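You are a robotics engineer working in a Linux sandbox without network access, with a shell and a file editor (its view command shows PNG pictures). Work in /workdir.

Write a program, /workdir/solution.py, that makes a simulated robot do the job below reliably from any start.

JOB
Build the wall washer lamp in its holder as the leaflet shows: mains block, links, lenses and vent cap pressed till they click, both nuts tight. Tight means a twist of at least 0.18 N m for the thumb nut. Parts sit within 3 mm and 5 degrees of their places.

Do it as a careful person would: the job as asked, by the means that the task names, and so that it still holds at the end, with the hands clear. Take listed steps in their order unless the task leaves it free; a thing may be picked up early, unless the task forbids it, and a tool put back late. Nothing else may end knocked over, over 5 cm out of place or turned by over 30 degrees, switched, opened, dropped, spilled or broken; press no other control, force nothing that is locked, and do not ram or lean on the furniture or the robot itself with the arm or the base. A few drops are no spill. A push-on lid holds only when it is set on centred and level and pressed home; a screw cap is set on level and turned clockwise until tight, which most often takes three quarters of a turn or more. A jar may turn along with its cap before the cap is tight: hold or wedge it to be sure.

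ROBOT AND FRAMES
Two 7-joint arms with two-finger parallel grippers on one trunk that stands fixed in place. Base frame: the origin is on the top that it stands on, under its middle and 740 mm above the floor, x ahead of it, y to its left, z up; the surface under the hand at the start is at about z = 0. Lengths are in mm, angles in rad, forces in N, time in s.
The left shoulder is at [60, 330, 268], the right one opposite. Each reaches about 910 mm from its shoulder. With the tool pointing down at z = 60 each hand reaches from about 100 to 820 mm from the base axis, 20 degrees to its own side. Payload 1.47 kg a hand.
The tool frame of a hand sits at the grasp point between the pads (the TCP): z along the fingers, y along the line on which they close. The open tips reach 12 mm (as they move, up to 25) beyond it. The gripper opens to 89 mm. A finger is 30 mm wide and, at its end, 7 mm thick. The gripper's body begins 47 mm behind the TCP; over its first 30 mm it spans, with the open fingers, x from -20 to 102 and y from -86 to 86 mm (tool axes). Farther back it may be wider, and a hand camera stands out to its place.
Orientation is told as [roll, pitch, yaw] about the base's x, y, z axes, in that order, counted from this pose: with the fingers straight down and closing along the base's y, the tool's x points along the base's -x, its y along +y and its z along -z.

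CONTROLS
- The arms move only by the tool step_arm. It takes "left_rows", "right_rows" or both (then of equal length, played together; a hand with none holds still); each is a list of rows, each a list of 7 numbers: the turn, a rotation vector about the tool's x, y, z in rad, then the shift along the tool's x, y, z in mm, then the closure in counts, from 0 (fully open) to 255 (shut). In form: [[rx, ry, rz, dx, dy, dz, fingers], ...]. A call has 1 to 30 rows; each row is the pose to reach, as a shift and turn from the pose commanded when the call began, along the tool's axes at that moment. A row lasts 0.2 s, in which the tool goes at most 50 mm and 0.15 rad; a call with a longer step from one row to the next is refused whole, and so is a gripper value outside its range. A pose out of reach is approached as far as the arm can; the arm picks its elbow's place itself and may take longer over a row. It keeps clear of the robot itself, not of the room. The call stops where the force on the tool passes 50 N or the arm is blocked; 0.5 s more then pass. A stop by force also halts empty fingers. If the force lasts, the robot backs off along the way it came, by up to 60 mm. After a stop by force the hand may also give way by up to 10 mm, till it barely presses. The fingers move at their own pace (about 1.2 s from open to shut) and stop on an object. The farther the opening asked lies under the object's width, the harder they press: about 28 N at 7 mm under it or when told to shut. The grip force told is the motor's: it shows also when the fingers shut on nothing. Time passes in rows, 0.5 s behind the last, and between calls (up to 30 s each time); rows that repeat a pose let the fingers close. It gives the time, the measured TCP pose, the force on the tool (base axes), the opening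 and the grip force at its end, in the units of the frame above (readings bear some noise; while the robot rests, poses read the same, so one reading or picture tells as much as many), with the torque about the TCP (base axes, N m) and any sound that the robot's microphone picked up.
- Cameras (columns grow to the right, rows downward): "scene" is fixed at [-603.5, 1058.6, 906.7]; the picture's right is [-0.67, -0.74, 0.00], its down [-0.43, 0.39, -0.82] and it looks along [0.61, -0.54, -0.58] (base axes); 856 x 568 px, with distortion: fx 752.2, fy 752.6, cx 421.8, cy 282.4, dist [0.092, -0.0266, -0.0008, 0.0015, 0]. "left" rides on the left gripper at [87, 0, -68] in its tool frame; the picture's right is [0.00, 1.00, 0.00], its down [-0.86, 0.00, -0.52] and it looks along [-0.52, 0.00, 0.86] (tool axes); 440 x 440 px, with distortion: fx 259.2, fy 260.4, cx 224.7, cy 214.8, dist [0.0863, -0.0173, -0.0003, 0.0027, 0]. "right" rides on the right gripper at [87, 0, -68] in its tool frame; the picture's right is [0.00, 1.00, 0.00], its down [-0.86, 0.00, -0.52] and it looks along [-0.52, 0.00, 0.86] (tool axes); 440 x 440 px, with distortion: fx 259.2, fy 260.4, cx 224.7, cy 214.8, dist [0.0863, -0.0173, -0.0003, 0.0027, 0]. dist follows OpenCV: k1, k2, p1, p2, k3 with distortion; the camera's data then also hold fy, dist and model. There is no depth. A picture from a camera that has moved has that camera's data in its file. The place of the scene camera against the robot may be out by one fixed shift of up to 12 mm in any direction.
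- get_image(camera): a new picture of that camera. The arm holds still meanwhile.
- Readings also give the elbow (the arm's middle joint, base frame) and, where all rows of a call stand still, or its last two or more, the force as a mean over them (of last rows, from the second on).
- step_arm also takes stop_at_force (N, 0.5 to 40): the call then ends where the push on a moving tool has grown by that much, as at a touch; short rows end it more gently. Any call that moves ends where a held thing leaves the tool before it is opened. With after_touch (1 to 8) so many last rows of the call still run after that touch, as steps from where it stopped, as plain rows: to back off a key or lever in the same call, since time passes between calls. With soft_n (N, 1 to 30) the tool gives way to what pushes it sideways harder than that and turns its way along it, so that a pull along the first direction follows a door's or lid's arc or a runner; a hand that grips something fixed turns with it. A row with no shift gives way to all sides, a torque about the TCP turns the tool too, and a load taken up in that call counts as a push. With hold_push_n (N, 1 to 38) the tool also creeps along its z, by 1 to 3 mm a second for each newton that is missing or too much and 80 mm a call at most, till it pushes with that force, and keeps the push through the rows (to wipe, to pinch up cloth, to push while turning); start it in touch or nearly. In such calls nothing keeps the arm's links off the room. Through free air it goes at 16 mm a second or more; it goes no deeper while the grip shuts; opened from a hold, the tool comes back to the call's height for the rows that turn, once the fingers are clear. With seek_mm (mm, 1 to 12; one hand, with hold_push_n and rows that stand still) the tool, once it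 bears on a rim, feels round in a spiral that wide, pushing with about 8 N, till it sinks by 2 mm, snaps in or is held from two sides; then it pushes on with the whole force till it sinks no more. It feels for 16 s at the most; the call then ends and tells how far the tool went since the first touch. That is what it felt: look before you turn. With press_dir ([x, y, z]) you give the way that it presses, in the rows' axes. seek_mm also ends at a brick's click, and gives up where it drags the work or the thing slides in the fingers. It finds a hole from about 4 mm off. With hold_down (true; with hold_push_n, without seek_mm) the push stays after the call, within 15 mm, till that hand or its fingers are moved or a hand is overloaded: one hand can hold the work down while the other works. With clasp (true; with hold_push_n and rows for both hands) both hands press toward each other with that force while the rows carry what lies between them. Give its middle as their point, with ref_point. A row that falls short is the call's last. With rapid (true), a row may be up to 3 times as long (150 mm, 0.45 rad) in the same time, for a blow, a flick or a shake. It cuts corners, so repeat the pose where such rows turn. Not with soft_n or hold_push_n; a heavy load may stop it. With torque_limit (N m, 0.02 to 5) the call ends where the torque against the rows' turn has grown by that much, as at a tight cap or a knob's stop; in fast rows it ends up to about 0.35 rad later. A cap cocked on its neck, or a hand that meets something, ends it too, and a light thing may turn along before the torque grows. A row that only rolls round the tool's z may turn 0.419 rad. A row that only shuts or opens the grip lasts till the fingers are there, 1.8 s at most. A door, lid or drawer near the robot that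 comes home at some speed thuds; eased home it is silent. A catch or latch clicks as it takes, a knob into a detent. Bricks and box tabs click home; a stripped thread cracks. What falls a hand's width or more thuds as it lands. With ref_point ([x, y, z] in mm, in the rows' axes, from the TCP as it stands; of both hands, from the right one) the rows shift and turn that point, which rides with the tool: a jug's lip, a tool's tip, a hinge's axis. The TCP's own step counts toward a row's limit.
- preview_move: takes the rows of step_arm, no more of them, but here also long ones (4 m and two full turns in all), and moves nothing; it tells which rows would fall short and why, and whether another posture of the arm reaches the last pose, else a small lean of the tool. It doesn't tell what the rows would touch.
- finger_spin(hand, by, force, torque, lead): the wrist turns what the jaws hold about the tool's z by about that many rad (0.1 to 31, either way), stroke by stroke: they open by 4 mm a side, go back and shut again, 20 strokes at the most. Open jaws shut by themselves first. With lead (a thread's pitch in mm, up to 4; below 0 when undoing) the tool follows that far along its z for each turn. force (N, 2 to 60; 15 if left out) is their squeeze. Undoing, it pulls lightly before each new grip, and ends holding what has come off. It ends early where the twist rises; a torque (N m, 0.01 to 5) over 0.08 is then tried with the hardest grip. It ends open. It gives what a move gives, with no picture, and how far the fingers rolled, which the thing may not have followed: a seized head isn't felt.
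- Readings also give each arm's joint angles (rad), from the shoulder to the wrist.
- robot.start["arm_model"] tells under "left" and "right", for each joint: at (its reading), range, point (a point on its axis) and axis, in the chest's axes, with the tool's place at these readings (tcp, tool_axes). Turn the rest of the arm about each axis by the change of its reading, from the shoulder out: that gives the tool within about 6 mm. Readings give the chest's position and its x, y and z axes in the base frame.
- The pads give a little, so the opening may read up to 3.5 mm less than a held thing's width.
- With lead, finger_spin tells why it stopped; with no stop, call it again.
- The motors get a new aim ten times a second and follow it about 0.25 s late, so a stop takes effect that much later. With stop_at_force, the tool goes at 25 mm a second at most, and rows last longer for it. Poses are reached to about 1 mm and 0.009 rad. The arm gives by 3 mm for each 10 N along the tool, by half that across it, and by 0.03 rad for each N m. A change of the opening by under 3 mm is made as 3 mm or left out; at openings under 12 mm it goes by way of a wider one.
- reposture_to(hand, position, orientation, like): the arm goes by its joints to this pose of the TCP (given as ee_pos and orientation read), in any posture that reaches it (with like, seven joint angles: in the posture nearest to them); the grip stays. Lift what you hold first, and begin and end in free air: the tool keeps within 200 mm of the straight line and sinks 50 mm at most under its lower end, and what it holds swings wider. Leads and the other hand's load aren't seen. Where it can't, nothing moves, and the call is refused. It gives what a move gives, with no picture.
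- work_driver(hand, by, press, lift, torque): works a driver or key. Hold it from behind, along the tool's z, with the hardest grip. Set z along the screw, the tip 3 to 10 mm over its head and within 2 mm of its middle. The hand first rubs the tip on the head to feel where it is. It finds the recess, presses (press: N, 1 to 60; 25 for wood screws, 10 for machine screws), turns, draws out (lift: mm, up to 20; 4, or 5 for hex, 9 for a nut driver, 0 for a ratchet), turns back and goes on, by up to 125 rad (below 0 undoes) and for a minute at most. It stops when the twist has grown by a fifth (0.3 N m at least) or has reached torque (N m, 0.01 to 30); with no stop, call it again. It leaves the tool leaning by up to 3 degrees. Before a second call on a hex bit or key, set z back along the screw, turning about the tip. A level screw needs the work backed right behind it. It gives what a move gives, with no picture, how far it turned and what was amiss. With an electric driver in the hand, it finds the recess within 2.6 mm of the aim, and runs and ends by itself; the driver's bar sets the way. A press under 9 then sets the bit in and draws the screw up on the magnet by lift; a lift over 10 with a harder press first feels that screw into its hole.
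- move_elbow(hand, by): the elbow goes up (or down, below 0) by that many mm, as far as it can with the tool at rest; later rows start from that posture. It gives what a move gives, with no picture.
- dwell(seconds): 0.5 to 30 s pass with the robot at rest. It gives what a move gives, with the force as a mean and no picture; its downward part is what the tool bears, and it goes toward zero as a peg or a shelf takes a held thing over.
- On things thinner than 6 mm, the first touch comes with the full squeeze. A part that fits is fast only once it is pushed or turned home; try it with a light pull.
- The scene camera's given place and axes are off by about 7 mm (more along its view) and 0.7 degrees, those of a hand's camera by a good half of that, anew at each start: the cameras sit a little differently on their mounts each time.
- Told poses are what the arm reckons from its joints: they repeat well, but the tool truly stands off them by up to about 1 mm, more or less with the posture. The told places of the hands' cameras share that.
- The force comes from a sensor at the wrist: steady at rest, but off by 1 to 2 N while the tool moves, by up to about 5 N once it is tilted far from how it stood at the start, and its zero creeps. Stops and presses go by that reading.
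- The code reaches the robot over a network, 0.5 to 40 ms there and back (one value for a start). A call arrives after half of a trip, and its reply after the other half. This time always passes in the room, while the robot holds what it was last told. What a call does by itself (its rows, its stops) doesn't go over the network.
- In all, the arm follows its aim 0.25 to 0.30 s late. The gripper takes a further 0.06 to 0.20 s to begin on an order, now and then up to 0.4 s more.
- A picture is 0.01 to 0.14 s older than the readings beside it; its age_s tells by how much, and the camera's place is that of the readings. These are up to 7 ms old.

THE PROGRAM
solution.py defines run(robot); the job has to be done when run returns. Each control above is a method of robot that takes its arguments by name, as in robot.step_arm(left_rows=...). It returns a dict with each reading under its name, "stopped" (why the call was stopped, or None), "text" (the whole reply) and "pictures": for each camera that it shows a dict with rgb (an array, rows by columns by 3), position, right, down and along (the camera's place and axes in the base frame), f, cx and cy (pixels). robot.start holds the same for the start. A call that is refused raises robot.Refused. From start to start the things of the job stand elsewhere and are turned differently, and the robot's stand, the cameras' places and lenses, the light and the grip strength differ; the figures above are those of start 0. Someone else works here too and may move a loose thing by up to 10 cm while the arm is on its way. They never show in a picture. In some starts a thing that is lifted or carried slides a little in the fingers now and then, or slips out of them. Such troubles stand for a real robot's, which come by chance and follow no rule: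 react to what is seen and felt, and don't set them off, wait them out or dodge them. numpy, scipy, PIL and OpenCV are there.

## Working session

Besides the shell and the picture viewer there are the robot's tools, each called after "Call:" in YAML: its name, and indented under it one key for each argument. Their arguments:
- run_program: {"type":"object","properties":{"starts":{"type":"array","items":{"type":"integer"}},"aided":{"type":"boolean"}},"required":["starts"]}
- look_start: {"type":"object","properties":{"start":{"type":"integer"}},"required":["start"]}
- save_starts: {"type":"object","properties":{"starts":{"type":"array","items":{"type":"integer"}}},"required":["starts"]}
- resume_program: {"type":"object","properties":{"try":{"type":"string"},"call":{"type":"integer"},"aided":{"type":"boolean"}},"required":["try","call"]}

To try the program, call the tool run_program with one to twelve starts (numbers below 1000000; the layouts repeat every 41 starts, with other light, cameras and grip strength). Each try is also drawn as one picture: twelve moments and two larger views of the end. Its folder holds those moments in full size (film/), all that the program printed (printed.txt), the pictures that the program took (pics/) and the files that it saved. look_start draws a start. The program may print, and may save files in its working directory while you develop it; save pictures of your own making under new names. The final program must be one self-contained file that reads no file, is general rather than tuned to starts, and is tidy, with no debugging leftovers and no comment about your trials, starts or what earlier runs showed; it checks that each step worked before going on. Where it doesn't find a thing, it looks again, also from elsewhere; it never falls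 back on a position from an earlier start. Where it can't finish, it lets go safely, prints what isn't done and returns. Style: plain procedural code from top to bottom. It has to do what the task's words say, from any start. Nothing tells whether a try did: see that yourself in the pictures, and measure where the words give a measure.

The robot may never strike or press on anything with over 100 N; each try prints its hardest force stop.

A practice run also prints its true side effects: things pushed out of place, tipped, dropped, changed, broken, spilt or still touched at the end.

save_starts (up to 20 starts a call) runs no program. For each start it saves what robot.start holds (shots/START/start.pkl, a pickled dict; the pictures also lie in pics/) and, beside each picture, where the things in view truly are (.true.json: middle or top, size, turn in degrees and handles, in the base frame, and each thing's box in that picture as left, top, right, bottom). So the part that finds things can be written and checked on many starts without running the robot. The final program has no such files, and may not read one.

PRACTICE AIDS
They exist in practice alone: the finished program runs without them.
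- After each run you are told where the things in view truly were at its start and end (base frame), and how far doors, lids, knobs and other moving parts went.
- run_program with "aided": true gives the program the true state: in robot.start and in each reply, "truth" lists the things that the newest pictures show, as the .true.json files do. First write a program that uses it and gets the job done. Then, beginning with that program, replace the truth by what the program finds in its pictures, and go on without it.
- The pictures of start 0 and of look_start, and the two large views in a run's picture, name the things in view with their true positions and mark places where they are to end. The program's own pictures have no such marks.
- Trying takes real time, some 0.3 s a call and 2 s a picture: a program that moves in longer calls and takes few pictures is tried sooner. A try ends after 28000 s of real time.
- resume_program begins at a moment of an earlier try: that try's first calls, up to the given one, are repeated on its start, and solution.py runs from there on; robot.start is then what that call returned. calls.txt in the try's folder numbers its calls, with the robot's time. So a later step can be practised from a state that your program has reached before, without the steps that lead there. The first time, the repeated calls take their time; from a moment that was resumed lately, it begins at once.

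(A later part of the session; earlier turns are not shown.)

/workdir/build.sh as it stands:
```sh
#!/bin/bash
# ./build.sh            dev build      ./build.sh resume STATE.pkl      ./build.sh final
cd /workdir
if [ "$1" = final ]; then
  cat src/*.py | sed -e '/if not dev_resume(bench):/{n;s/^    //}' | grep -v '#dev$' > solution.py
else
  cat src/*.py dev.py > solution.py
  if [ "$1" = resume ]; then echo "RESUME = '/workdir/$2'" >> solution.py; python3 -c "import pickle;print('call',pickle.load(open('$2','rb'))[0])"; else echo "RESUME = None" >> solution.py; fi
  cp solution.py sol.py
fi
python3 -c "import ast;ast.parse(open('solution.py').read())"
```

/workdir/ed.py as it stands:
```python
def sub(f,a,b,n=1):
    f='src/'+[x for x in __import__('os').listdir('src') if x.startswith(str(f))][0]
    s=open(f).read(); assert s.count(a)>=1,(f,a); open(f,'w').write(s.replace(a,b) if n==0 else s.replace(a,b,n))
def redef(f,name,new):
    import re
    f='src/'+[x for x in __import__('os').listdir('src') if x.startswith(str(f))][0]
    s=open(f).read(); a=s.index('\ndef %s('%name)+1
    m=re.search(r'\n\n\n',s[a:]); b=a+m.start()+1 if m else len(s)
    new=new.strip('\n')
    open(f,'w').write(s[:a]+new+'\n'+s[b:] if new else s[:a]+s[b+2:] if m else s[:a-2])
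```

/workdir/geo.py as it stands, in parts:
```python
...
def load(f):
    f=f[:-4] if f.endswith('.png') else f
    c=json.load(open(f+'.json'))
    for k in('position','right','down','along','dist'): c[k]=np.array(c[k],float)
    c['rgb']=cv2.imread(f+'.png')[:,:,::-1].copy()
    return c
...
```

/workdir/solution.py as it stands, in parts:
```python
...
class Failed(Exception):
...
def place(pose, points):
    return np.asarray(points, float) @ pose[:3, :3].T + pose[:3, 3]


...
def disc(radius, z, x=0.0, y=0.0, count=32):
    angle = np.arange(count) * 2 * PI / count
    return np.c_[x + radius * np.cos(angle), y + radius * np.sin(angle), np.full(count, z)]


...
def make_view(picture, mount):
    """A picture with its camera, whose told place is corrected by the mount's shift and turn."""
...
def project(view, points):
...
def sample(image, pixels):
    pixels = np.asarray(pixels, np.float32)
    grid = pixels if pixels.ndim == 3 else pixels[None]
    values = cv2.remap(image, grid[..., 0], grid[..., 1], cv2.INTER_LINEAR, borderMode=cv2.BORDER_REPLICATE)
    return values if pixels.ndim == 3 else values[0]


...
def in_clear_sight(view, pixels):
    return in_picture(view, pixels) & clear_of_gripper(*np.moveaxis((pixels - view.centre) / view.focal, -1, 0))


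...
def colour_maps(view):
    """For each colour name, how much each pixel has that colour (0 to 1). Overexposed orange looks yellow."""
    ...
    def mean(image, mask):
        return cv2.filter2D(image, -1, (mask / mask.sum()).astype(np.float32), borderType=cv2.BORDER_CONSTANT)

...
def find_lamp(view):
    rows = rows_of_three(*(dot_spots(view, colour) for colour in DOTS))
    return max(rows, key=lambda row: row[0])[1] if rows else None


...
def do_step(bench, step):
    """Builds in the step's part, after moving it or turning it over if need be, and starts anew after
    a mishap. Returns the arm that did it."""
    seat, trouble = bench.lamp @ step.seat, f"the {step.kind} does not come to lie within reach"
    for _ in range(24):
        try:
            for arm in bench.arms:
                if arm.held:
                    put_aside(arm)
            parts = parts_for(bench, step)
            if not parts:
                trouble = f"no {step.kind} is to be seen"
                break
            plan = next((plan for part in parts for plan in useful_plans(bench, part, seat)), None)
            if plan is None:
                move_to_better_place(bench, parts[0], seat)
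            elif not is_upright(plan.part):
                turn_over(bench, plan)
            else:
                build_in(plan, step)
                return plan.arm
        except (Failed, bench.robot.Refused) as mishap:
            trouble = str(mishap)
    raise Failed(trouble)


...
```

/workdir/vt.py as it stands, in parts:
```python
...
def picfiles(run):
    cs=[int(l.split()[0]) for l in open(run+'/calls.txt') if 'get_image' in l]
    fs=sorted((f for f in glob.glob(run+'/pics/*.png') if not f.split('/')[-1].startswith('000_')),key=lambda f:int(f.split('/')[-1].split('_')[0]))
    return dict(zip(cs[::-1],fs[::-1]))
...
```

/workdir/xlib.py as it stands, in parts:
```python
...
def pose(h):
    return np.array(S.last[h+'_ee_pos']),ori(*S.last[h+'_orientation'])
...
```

```bash
cd /workdir && python3 - <<'E'
from ed import *
sub(8,'''            trouble = str(mishap)
''','''            trouble = str(mishap)
            print(f"Starting the step anew: {trouble}.")
''')
E
./build.sh final; python3 lint.py solution.py | grep -v -E "shadows .* (x|y|colour)$"; grep -n -i -E "note\(|DEV\b|truth|#dev|open\(|imwrite|pickle" solution.py; cp solution.py final_048.py; tail -62 solution.py; md5sum solution.py
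```

```text
unused []
long lines []
            search(bench, kind, still_needed(bench, kind), bench.lost, 4)
            if surely_seen(bench, kind) == still_needed(bench, kind):
                break
        around, bench.lost = bench.lost, None
    for _ in range(2):
        if not of_kind(bench, kind):
            bench.fallen.add(kind)
            search(bench, kind, 1, around)
    return of_kind(bench, kind)


def do_step(bench, step):
    """Builds in the step's part, after moving it or turning it over if need be, and starts anew after
    a mishap. Returns the arm that did it."""
    seat, trouble = bench.lamp @ step.seat, f"the {step.kind} does not come to lie within reach"
    for _ in range(24):
        try:
            for arm in bench.arms:
                if arm.held:
                    put_aside(arm)
            parts = parts_for(bench, step)
            if not parts:
                trouble = f"no {step.kind} is to be seen"
                break
            plan = next((plan for part in parts for plan in useful_plans(bench, part, seat)), None)
            if plan is None:
                move_to_better_place(bench, parts[0], seat)
            elif not is_upright(plan.part):
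                turn_over(bench, plan)
            else:
                build_in(plan, step)
                return plan.arm
        except (Failed, bench.robot.Refused) as mishap:
            trouble = str(mishap)
            print(f"Starting the step anew: {trouble}.")
    raise Failed(trouble)


def withdraw(bench):
    """Puts down what is still held and takes the hands well clear of the bench."""
    for arm in sorted(bench.arms, key=lambda arm: arm.parked):
        try:
            if arm.held:
                put_aside(arm)
            park(arm)
        except (Failed, bench.robot.Refused) as mishap:
            print(f"The {arm.name} hand could not withdraw: {mishap}.")


def run(robot):
    bench = Record(robot=robot, reply=robot.start, heard="", lamp=None, loose=[], built=[], lost=None, searches=0,
                   fallen=set(), overview=None)
    bench.arms = [make_arm(bench, "left", 1), make_arm(bench, "right", -1)]
    bench.tall = robot_blocks(bench.arms)
    try:
        survey(bench)
        for step in STEPS:
            remember_lamp(do_step(bench, step))
        print("The lamp is built.")
    except (Failed, robot.Refused) as trouble:
        print(f"Stopped: {trouble}. Not built in: {', '.join(step.kind for step in STEPS[len(bench.built):])}.")
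    withdraw(bench)
bb505470c8061f3d7b42cadca531b016  solution.py
```

Call:
run_program:
  starts: [40,414,418,422,427,433,5003,77777,123456,250001,654321,999983]

```text
start 40: the program ran to its end; ended at 1530 s after 852 calls; force stops 0; side effects: none; picture: runs/048_start40/film.png
truly, at the start (base frame, mm): led driver middle [308.0, 270.0, 11.0], turned -64.0 degrees; led module middle [162.0, 76.0, 7.0], turned -140.0 degrees; reflector middle [187.0, -400.0, 10.0], turned -160.0 degrees; led module middle [388.0, 174.0, 7.0], turned 49.0 degrees; reflector middle [174.0, -22.0, 10.0], turned -117.0 degrees; led module middle [503.0, 283.0, 7.0], turned -139.0 degrees; reflector middle [432.0, -484.0, 10.0], turned -45.0 degrees; lamp cover middle [400.0, -65.0, 26.0], turned -90.0 degrees; mains block middle [387.0, 407.0, 9.0], turned 45.0 degrees; bridge link middle [135.0, 133.0, 7.0], turned -6.0 degrees; collimator lens middle [183.0, -170.0, 8.0], turned -6.0 degrees; bridge link middle [383.0, 314.0, 7.0], turned 167.0 degrees; collimator lens middle [397.0, -420.0, 8.0], turned -4.0 degrees; bridge link middle [381.0, 275.0, 7.0], turned -57.0 degrees; collimator lens middle [291.0, -338.0, 8.0], turned -74.0 degrees; thumb nut middle [496.0, -266.0, 9.0], turned -15.0 degrees
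truly, at the end (base frame, mm): lamp cover middle [284.0, 4.0, 49.0], turned -90.0 degrees; collimator lens middle [286.0, -105.0, 57.0], turned -28.0 degrees; collimator lens middle [284.0, -42.0, 57.0], turned 109.0 degrees; collimator lens middle [285.0, 20.0, 57.0], turned 11.0 degrees; thumb nut middle [285.0, 149.0, 75.0], turned 52.0 degrees; thumb nut middle [284.0, -147.0, 75.0], turned 52.0 degrees; vent cap middle [285.0, 90.0, 74.0], turned -35.0 degrees
Starting the step anew: the blue module left the fingers.
The lamp is built.

start 414: the program ran to its end; ended at 1570 s after 864 calls; force stops 0; side effects: none; picture: runs/048_start414/film.png
truly, at the start (base frame, mm): led driver middle [131.0, 147.0, 11.0], turned 19.0 degrees; led module middle [287.0, 527.0, 7.0], turned -106.0 degrees; reflector middle [77.0, -201.0, 10.0], turned 16.0 degrees; led module middle [357.0, 562.0, 7.0], turned 97.0 degrees; reflector middle [181.0, -66.0, 10.0], turned 26.0 degrees; led module middle [408.0, 362.0, 7.0], turned -170.0 degrees; reflector middle [293.0, -171.0, 10.0], turned 66.0 degrees; lamp cover middle [428.0, 133.0, 26.0], turned -77.0 degrees; mains block middle [549.0, 386.0, 9.0], turned 3.0 degrees; bridge link middle [192.0, 334.0, 7.0], turned -146.0 degrees; collimator lens middle [113.0, -29.0, 8.0], turned -104.0 degrees; bridge link middle [113.0, 264.0, 7.0], turned 128.0 degrees; collimator lens middle [617.0, -159.0, 8.0], turned -74.0 degrees; bridge link middle [375.0, 454.0, 7.0], turned 90.0 degrees; collimator lens middle [270.0, -257.0, 8.0], turned -83.0 degrees; thumb nut middle [119.0, 79.0, 9.0], turned 133.0 degrees
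truly, at the end (base frame, mm): lamp cover middle [286.0, 106.0, 49.0], turned -90.0 degrees; collimator lens middle [286.0, -5.0, 57.0], turned -171.0 degrees; collimator lens middle [285.0, 120.0, 57.0], turned 61.0 degrees; collimator lens middle [286.0, 58.0, 57.0], turned -105.0 degrees; thumb nut middle [286.0, -47.0, 75.0], turned 132.0 degrees; thumb nut middle [285.0, 249.0, 75.0], turned -154.0 degrees; vent cap middle [286.0, 192.0, 74.0], turned -93.0 degrees
The lamp is built.

start 418: the program ran to its end; ended at 1561 s after 860 calls; force stops 0; side effects: none; picture: runs/048_start418/film.png
truly, at the start (base frame, mm): led driver middle [458.0, 484.0, 11.0], turned -96.0 degrees; led module middle [448.0, 596.0, 7.0], turned -19.0 degrees; reflector middle [47.0, -147.0, 10.0], turned -103.0 degrees; led module middle [424.0, 360.0, 7.0], turned -80.0 degrees; reflector middle [271.0, -346.0, 10.0], turned 150.0 degrees; led module middle [301.0, 370.0, 7.0], turned 35.0 degrees; reflector middle [171.0, 128.0, 10.0], turned 31.0 degrees; lamp cover middle [410.0, 138.0, 26.0], turned -82.0 degrees; mains block middle [193.0, 502.0, 9.0], turned -18.0 degrees; collimator lens middle [116.0, 49.0, 8.0], turned 73.0 degrees; bridge link middle [69.0, 196.0, 7.0], turned -64.0 degrees; collimator lens middle [433.0, -173.0, 8.0], turned 71.0 degrees; bridge link middle [359.0, 474.0, 7.0], turned -74.0 degrees; collimator lens middle [249.0, -218.0, 8.0], turned -101.0 degrees; thumb nut middle [345.0, -141.0, 9.0], turned 165.0 degrees; thumb nut middle [280.0, -138.0, 9.0], turned -35.0 degrees
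truly, at the end (base frame, mm): lamp cover middle [285.0, 105.0, 49.0], turned -90.0 degrees; collimator lens middle [286.0, -5.0, 57.0], turned -10.0 degrees; collimator lens middle [286.0, 119.0, 57.0], turned 28.0 degrees; collimator lens middle [286.0, 57.0, 57.0], turned -123.0 degrees; thumb nut middle [285.0, -47.0, 75.0], turned 120.0 degrees; thumb nut middle [286.0, 249.0, 75.0], turned -80.0 degrees; vent cap middle [286.0, 191.0, 74.0], turned -56.0 degrees
Starting the step anew: the red module left the fingers.
Starting the step anew: the link has been moved.
Starting the step anew: the link is not where it was.
The lamp is built.

start 422: the program ran to its end; ended at 1573 s after 852 calls; force stops 0; side effects: none; picture: runs/048_start422/film.png
truly, at the start (base frame, mm): led driver middle [176.0, 452.0, 11.0], turned 179.0 degrees; led module middle [597.0, 545.0, 7.0], turned 110.0 degrees; reflector middle [451.0, 13.0, 10.0], turned -15.0 degrees; led module middle [306.0, 434.0, 7.0], turned -12.0 degrees; reflector middle [312.0, -108.0, 10.0], turned -39.0 degrees; reflector middle [375.0, -17.0, 10.0], turned 56.0 degrees; lamp cover middle [429.0, 277.0, 26.0], turned -104.0 degrees; mains block middle [440.0, 597.0, 9.0], turned 13.0 degrees; bridge link middle [383.0, 629.0, 7.0], turned 60.0 degrees; collimator lens middle [229.0, -27.0, 8.0], turned 61.0 degrees; bridge link middle [266.0, 607.0, 7.0], turned 146.0 degrees; collimator lens middle [347.0, -184.0, 8.0], turned -86.0 degrees; bridge link middle [372.0, 503.0, 7.0], turned -77.0 degrees; collimator lens middle [127.0, 211.0, 8.0], turned 130.0 degrees; thumb nut middle [414.0, -117.0, 9.0], turned -45.0 degrees; thumb nut middle [591.0, -71.0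, 9.0], turned -163.0 degrees
truly, at the end (base frame, mm): lamp cover middle [283.0, 206.0, 49.0], turned -90.0 degrees; collimator lens middle [284.0, 158.0, 57.0], turned 38.0 degrees; collimator lens middle [285.0, 219.0, 57.0], turned -108.0 degrees; collimator lens middle [285.0, 96.0, 57.0], turned 153.0 degrees; thumb nut middle [284.0, 53.0, 75.0], turned -112.0 degrees; thumb nut middle [284.0, 349.0, 75.0], turned -50.0 degrees; vent cap middle [283.0, 292.0, 74.0], turned -50.0 degrees
The lamp is built.

start 427: the program ran to its end; ended at 1602 s after 843 calls; force stops 0; side effects: none; picture: runs/048_start427/film.png
truly, at the start (base frame, mm): led driver middle [204.0, 827.0, 11.0], turned 175.0 degrees; led module middle [398.0, 621.0, 7.0], turned -73.0 degrees; reflector middle [177.0, 104.0, 10.0], turned 94.0 degrees; led module middle [185.0, 367.0, 7.0], turned -46.0 degrees; reflector middle [174.0, 244.0, 10.0], turned -48.0 degrees; led module middle [30.0, 571.0, 7.0], turned -26.0 degrees; reflector middle [516.0, 64.0, 10.0], turned 117.0 degrees; lamp cover middle [433.0, 282.0, 26.0], turned -90.0 degrees; mains block middle [419.0, 760.0, 9.0], turned 179.0 degrees; bridge link middle [289.0, 708.0, 7.0], turned -70.0 degrees; collimator lens middle [485.0, -67.0, 8.0], turned 94.0 degrees; bridge link middle [462.0, 634.0, 7.0], turned 125.0 degrees; collimator lens middle [413.0, -16.0, 8.0], turned -68.0 degrees; bridge link middle [349.0, 537.0, 7.0], turned 67.0 degrees; collimator lens middle [63.0, 225.0, 8.0], turned -17.0 degrees; thumb nut middle [510.0, -11.0, 9.0], turned -93.0 degrees
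truly, at the end (base frame, mm): lamp cover middle [285.0, 305.0, 49.0], turned -90.0 degrees; collimator lens middle [286.0, 320.0, 57.0], turned 48.0 degrees; collimator lens middle [286.0, 257.0, 57.0], turned -113.0 degrees; collimator lens middle [286.0, 197.0, 57.0], turned 27.0 degrees; thumb nut middle [284.0, 449.0, 75.0], turned 20.0 degrees; thumb nut middle [285.0, 153.0, 75.0], turned 135.0 degrees; vent cap middle [285.0, 391.0, 74.0], turned -47.0 degrees
The lamp is built.

start 433: the program ran to its end; ended at 1591 s after 855 calls; force stops 0; side effects: none; picture: runs/048_start433/film.png
truly, at the start (base frame, mm): led driver middle [352.0, 422.0, 11.0], turned -164.0 degrees; led module middle [331.0, 588.0, 7.0], turned 174.0 degrees; reflector middle [162.0, 137.0, 10.0], turned 9.0 degrees; led module middle [252.0, 648.0, 7.0], turned -114.0 degrees; reflector middle [184.0, 68.0, 10.0], turned -99.0 degrees; led module middle [72.0, 512.0, 7.0], turned -97.0 degrees; reflector middle [211.0, -15.0, 10.0], turned 148.0 degrees; lamp cover middle [448.0, 268.0, 26.0], turned -93.0 degrees; mains block middle [314.0, 500.0, 9.0], turned -152.0 degrees; bridge link middle [202.0, 363.0, 7.0], turned -174.0 degrees; collimator lens middle [288.0, -246.0, 8.0], turned -88.0 degrees; bridge link middle [506.0, 572.0, 7.0], turned 155.0 degrees; collimator lens middle [561.0, -97.0, 8.0], turned -6.0 degrees; bridge link middle [206.0, 412.0, 7.0], turned 102.0 degrees; thumb nut middle [345.0, -235.0, 9.0], turned -177.0 degrees; thumb nut middle [330.0, -100.0, 9.0], turned -55.0 degrees
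truly, at the end (base frame, mm): lamp cover middle [284.0, 205.0, 49.0], turned -90.0 degrees; collimator lens middle [284.0, 96.0, 57.0], turned -111.0 degrees; collimator lens middle [284.0, 158.0, 57.0], turned -6.0 degrees; collimator lens middle [285.0, 221.0, 57.0], turned -154.0 degrees; thumb nut middle [285.0, 53.0, 75.0], turned 137.0 degrees; thumb nut middle [285.0, 349.0, 75.0], turned 80.0 degrees; vent cap middle [284.0, 291.0, 74.0], turned -94.0 degrees
The lamp is built.

start 5003: the program ran to its end; ended at 1607 s after 874 calls; force stops 0; side effects: none; picture: runs/048_start5003/film.png
truly, at the start (base frame, mm): led driver middle [193.0, 447.0, 11.0], turned -18.0 degrees; led module middle [208.0, 238.0, 7.0], turned 48.0 degrees; reflector middle [281.0, -231.0, 10.0], turned 153.0 degrees; led module middle [118.0, 121.0, 7.0], turned -35.0 degrees; reflector middle [505.0, -351.0, 10.0], turned 13.0 degrees; led module middle [385.0, 274.0, 7.0], turned -155.0 degrees; reflector middle [145.0, -41.0, 10.0], turned 7.0 degrees; lamp cover middle [434.0, 46.0, 26.0], turned 94.0 degrees; mains block middle [259.0, 537.0, 9.0], turned -65.0 degrees; bridge link middle [296.0, 259.0, 7.0], turned 73.0 degrees; collimator lens middle [435.0, -262.0, 8.0], turned -104.0 degrees; bridge link middle [350.0, 179.0, 7.0], turned -20.0 degrees; collimator lens middle [427.0, -330.0, 8.0], turned -74.0 degrees; bridge link middle [475.0, 398.0, 7.0], turned 158.0 degrees; thumb nut middle [308.0, -374.0, 9.0], turned 68.0 degrees; thumb nut middle [189.0, -253.0, 9.0], turned -28.0 degrees
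truly, at the end (base frame, mm): lamp cover middle [285.0, 4.0, 49.0], turned -90.0 degrees; collimator lens middle [285.0, -106.0, 57.0], turned -13.0 degrees; collimator lens middle [286.0, -44.0, 57.0], turned 17.0 degrees; collimator lens middle [285.0, 18.0, 57.0], turned -11.0 degrees; thumb nut middle [285.0, 148.0, 75.0], turned 137.0 degrees; thumb nut middle [285.0, -148.0, 75.0], turned -112.0 degrees; vent cap middle [285.0, 90.0, 74.0], turned 66.0 degrees
Starting the step anew: the cover is not where it was.
The lamp is built.

start 77777: the program ran to its end; ended at 1531 s after 834 calls; force stops 0; side effects: none; picture: runs/048_start77777/film.png
truly, at the start (base frame, mm): led driver middle [213.0, 584.0, 11.0], turned -165.0 degrees; led module middle [334.0, 586.0, 7.0], turned -68.0 degrees; reflector middle [184.0, -90.0, 10.0], turned -18.0 degrees; led module middle [493.0, 589.0, 7.0], turned 137.0 degrees; reflector middle [173.0, -2.0, 10.0], turned 174.0 degrees; led module middle [195.0, 427.0, 7.0], turned 174.0 degrees; reflector middle [467.0, -93.0, 10.0], turned 117.0 degrees; lamp cover middle [426.0, 157.0, 26.0], turned -98.0 degrees; mains block middle [421.0, 647.0, 9.0], turned -56.0 degrees; bridge link middle [486.0, 437.0, 7.0], turned 60.0 degrees; collimator lens middle [364.0, -65.0, 8.0], turned -46.0 degrees; bridge link middle [192.0, 705.0, 7.0], turned 158.0 degrees; collimator lens middle [579.0, -212.0, 8.0], turned -3.0 degrees; bridge link middle [463.0, 722.0, 7.0], turned -81.0 degrees; thumb nut middle [280.0, -227.0, 9.0], turned 61.0 degrees; vent cap middle [102.0, -74.0, 8.0], turned -146.0 degrees
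truly, at the end (base frame, mm): lamp cover middle [284.0, 206.0, 49.0], turned -90.0 degrees; collimator lens middle [285.0, 221.0, 57.0], turned -91.0 degrees; collimator lens middle [284.0, 159.0, 57.0], turned 23.0 degrees; collimator lens middle [284.0, 96.0, 57.0], turned 179.0 degrees; thumb nut middle [284.0, 349.0, 75.0], turned 142.0 degrees; thumb nut middle [285.0, 53.0, 75.0], turned 14.0 degrees; vent cap middle [284.0, 292.0, 74.0], turned -169.0 degrees
The lamp is built.

start 123456: the program ran to its end; ended at 1596 s after 860 calls; force stops 0; side effects: none; picture: runs/048_start123456/film.png
truly, at the start (base frame, mm): led driver middle [123.0, 521.0, 11.0], turned -62.0 degrees; led module middle [590.0, 611.0, 7.0], turned 110.0 degrees; reflector middle [426.0, -209.0, 10.0], turned -29.0 degrees; led module middle [455.0, 642.0, 7.0], turned 65.0 degrees; reflector middle [160.0, 221.0, 10.0], turned -174.0 degrees; led module middle [423.0, 552.0, 7.0], turned -11.0 degrees; reflector middle [186.0, 95.0, 10.0], turned -71.0 degrees; lamp cover middle [420.0, 322.0, 26.0], turned -78.0 degrees; mains block middle [192.0, 747.0, 9.0], turned 153.0 degrees; bridge link middle [98.0, 459.0, 7.0], turned -100.0 degrees; collimator lens middle [433.0, -78.0, 8.0], turned 118.0 degrees; bridge link middle [425.0, 797.0, 7.0], turned -23.0 degrees; collimator lens middle [550.0, -114.0, 8.0], turned -151.0 degrees; bridge link middle [333.0, 666.0, 7.0], turned 0.0 degrees; collimator lens middle [330.0, -14.0, 8.0], turned 136.0 degrees; thumb nut middle [290.0, -73.0, 9.0], turned 80.0 degrees
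truly, at the end (base frame, mm): lamp cover middle [285.0, 305.0, 49.0], turned -90.0 degrees; collimator lens middle [286.0, 195.0, 57.0], turned 73.0 degrees; collimator lens middle [285.0, 258.0, 57.0], turned -151.0 degrees; collimator lens middle [284.0, 320.0, 57.0], turned 92.0 degrees; thumb nut middle [285.0, 152.0, 75.0], turned 35.0 degrees; thumb nut middle [285.0, 448.0, 75.0], turned 1.0 degrees; vent cap middle [285.0, 391.0, 74.0], turned -55.0 degrees
Starting the step anew: no room for the fingers at the lens.
The lamp is built.

start 250001: the program ran to its end; ended at 1647 s after 916 calls; force stops 0; side effects: none; picture: runs/048_start250001/film.png
truly, at the start (base frame, mm): led driver middle [263.0, 346.0, 11.0], turned -56.0 degrees; led module middle [162.0, 359.0, 7.0], turned 116.0 degrees; reflector middle [467.0, -329.0, 10.0], turned 114.0 degrees; led module middle [135.0, 211.0, 7.0], turned -135.0 degrees; reflector middle [72.0, -227.0, 10.0], turned 43.0 degrees; led module middle [100.0, -125.0, 7.0], turned -27.0 degrees; reflector middle [233.0, -329.0, 10.0], turned -90.0 degrees; lamp cover middle [371.0, -77.0, 26.0], turned -106.0 degrees; mains block middle [372.0, 253.0, 9.0], turned -99.0 degrees; bridge link middle [249.0, 200.0, 7.0], turned 59.0 degrees; collimator lens middle [388.0, -447.0, 8.0], turned 172.0 degrees; bridge link middle [204.0, 175.0, 7.0], turned 9.0 degrees; collimator lens middle [307.0, -460.0, 8.0], turned -83.0 degrees; bridge link middle [399.0, 354.0, 7.0], turned -178.0 degrees; collimator lens middle [228.0, -397.0, 8.0], turned -68.0 degrees; thumb nut middle [317.0, -291.0, 9.0], turned -59.0 degrees
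truly, at the end (base frame, mm): led driver middle [235.0, 31.0, 35.0], turned -90.0 degrees; led module middle [235.0, -30.0, 31.0], turned -90.0 degrees; reflector middle [235.0, -29.0, 43.0], turned -157.0 degrees; led module middle [235.0, -92.0, 31.0], turned 90.0 degrees; reflector middle [235.0, -153.0, 43.0], turned 88.0 degrees; led module middle [235.0, -154.0, 31.0], turned -90.0 degrees; reflector middle [235.0, -91.0, 43.0], turned -91.0 degrees; lamp cover middle [235.0, -44.0, 49.0], turned -90.0 degrees; mains block middle [235.0, 75.0, 33.0], turned -91.0 degrees; bridge link middle [235.0, -61.0, 40.0], turned 90.0 degrees; collimator lens middle [235.0, -29.0, 57.0], turned -77.0 degrees; bridge link middle [235.0, -123.0, 40.0], turned -90.0 degrees; collimator lens middle [235.0, -91.0, 57.0], turned 29.0 degrees; bridge link middle [235.0, 1.0, 40.0], turned 89.0 degrees; collimator lens middle [235.0, -153.0, 57.0], turned 44.0 degrees; thumb nut middle [235.0, -197.0, 75.0], turned -146.0 degrees
The lamp is built.

start 654321: the program ran to its end; ended at 1426 s after 765 calls; force stops 0; side effects: none; picture: runs/048_start654321/film.png
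truly, at the start (base frame, mm): led driver middle [483.0, 588.0, 11.0], turned 12.0 degrees; led module middle [157.0, 497.0, 7.0], turned -39.0 degrees; reflector middle [267.0, -17.0, 10.0], turned -121.0 degrees; led module middle [183.0, 679.0, 7.0], turned 100.0 degrees; reflector middle [90.0, 94.0, 10.0], turned -93.0 degrees; led module middle [239.0, 535.0, 7.0], turned 88.0 degrees; reflector middle [502.0, -85.0, 10.0], turned 170.0 degrees; lamp cover middle [447.0, 278.0, 26.0], turned -83.0 degrees; mains block middle [492.0, 724.0, 9.0], turned -111.0 degrees; bridge link middle [316.0, 521.0, 7.0], turned -117.0 degrees; collimator lens middle [121.0, 7.0, 8.0], turned 35.0 degrees; bridge link middle [292.0, 639.0, 7.0], turned -24.0 degrees; collimator lens middle [184.0, -156.0, 8.0], turned -150.0 degrees; bridge link middle [70.0, 558.0, 7.0], turned -133.0 degrees; collimator lens middle [413.0, 28.0, 8.0], turned 142.0 degrees; thumb nut middle [154.0, 201.0, 9.0], turned 43.0 degrees
truly, at the end (base frame, mm): lamp cover middle [285.0, 303.0, 49.0], turned -90.0 degrees; collimator lens middle [286.0, 194.0, 57.0], turned -32.0 degrees; collimator lens middle [286.0, 319.0, 57.0], turned -173.0 degrees; collimator lens middle [286.0, 257.0, 57.0], turned 97.0 degrees; thumb nut middle [284.0, 152.0, 75.0], turned -25.0 degrees; thumb nut middle [285.0, 448.0, 75.0], turned -129.0 degrees; vent cap middle [285.0, 389.0, 74.0], turned 69.0 degrees
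The lamp is built.

start 999983: the program ran to its end; ended at 1699 s after 937 calls; force stops 0; side effects: none; picture: runs/048_start999983/film.png
truly, at the start (base frame, mm): led driver middle [204.0, 451.0, 11.0], turned -16.0 degrees; led module middle [368.0, 323.0, 7.0], turned -31.0 degrees; reflector middle [108.0, -206.0, 10.0], turned 22.0 degrees; led module middle [166.0, 277.0, 7.0], turned -139.0 degrees; reflector middle [184.0, -200.0, 10.0], turned 56.0 degrees; led module middle [103.0, 41.0, 7.0], turned -172.0 degrees; reflector middle [268.0, -263.0, 10.0], turned -73.0 degrees; lamp cover middle [376.0, 63.0, 26.0], turned 78.0 degrees; mains block middle [507.0, 388.0, 9.0], turned -78.0 degrees; bridge link middle [295.0, 571.0, 7.0], turned 30.0 degrees; collimator lens middle [148.0, -284.0, 8.0], turned 178.0 degrees; bridge link middle [183.0, 369.0, 7.0], turned 156.0 degrees; collimator lens middle [123.0, -36.0, 8.0], turned -63.0 degrees; bridge link middle [472.0, 280.0, 7.0], turned -152.0 degrees; collimator lens middle [457.0, -376.0, 8.0], turned 100.0 degrees; thumb nut middle [307.0, -186.0, 9.0], turned -166.0 degrees
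truly, at the end (base frame, mm): lamp cover middle [235.0, 54.0, 49.0], turned -90.0 degrees; collimator lens middle [236.0, -56.0, 57.0], turned 132.0 degrees; collimator lens middle [236.0, 7.0, 57.0], turned 27.0 degrees; collimator lens middle [235.0, 69.0, 57.0], turned -170.0 degrees; thumb nut middle [235.0, 198.0, 75.0], turned 148.0 degrees; thumb nut middle [235.0, -98.0, 75.0], turned -91.0 degrees; vent cap middle [235.0, 140.0, 74.0], turned -73.0 degrees
Starting the step anew: no room for the fingers at the green module.
Starting the step anew: the right hand has no free way.
The lamp is built.
```

```bash
cd /workdir && cat > t34.py <<'E'
import glob,cv2,numpy as np,json,geo
from final_048 import *
top,bot=[],[]
for run in sorted(glob.glob('runs/048_*'),key=lambda r:int(r.split('start')[1])):
    fs=sorted((f for f in glob.glob(run+'/pics/*.png') if not f.split('/')[-1].startswith('000_')),key=lambda f:int(f.split('/')[-1].split('_')[0]))
    lamp=next(l for l in (find_lamp(make_view(geo.load(f),np.zeros(6))) for f in fs[:12]) if l is not None)
    u,v=np.meshgrid(np.arange(-60,60,.8),np.arange(-215,130,.8))
    def rect(f,z):
        view=make_view(geo.load(f),np.zeros(6)); px=project(view,place(lamp,np.dstack([v,u,u*0+z])))
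        return view,sample(view.rgb,px)[...,::-1].clip(0,255).astype(np.uint8),in_clear_sight(view,px).mean()
    inner=None
    for f in fs[::-1]:
        view,im,sh=rect(f,45)
        if view.pose[2,3]>300 and sh>.75:
            c=colour_maps(view); px=project(view,place(lamp,disc(5,42,-167)))
            if sample(c['orange'],px).mean()>.3: inner=im; break
    end=rect(fs[-1],70)[1].copy(); cv2.putText(end,run.split('start')[1],(2,14),0,.5,(255,255,0),1)
    top.append(inner if inner is not None else end*0); bot.append(end)
cv2.imwrite('v/a.png',np.vstack([np.hstack(top),np.hstack(bot)]))
E
python3 t34.py; md5sum solution.py runs/048_start40/solution.py
```

```text
bb505470c8061f3d7b42cadca531b016  solution.py
bb505470c8061f3d7b42cadca531b016  runs/048_start40/solution.py
```

View /workdir/v/a.png

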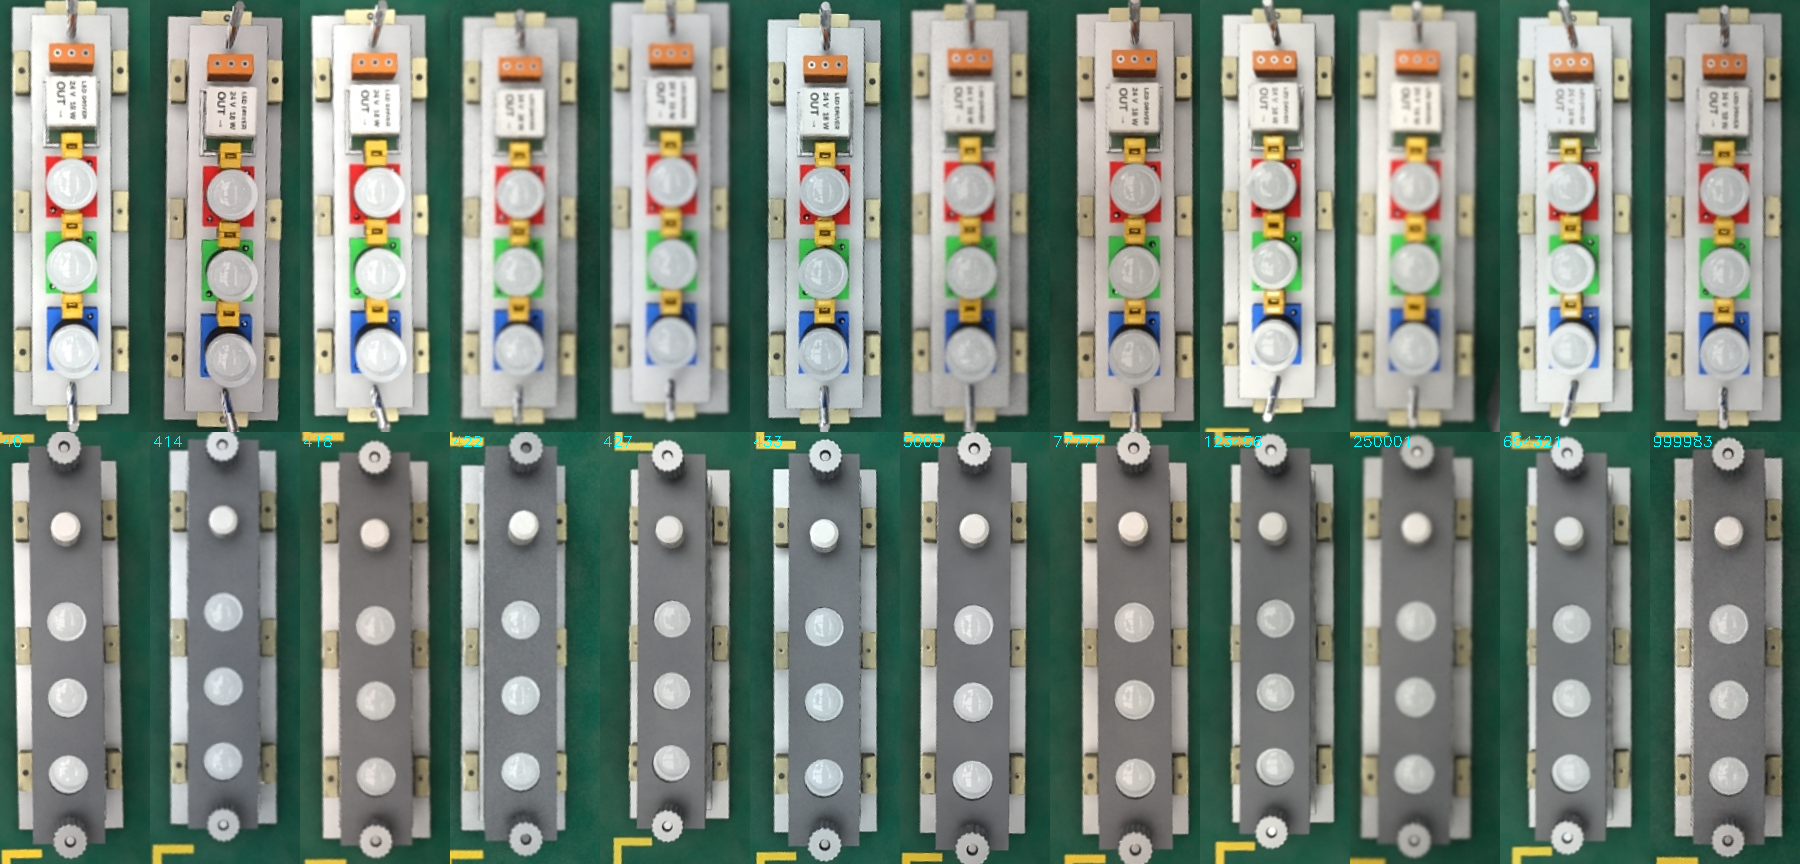

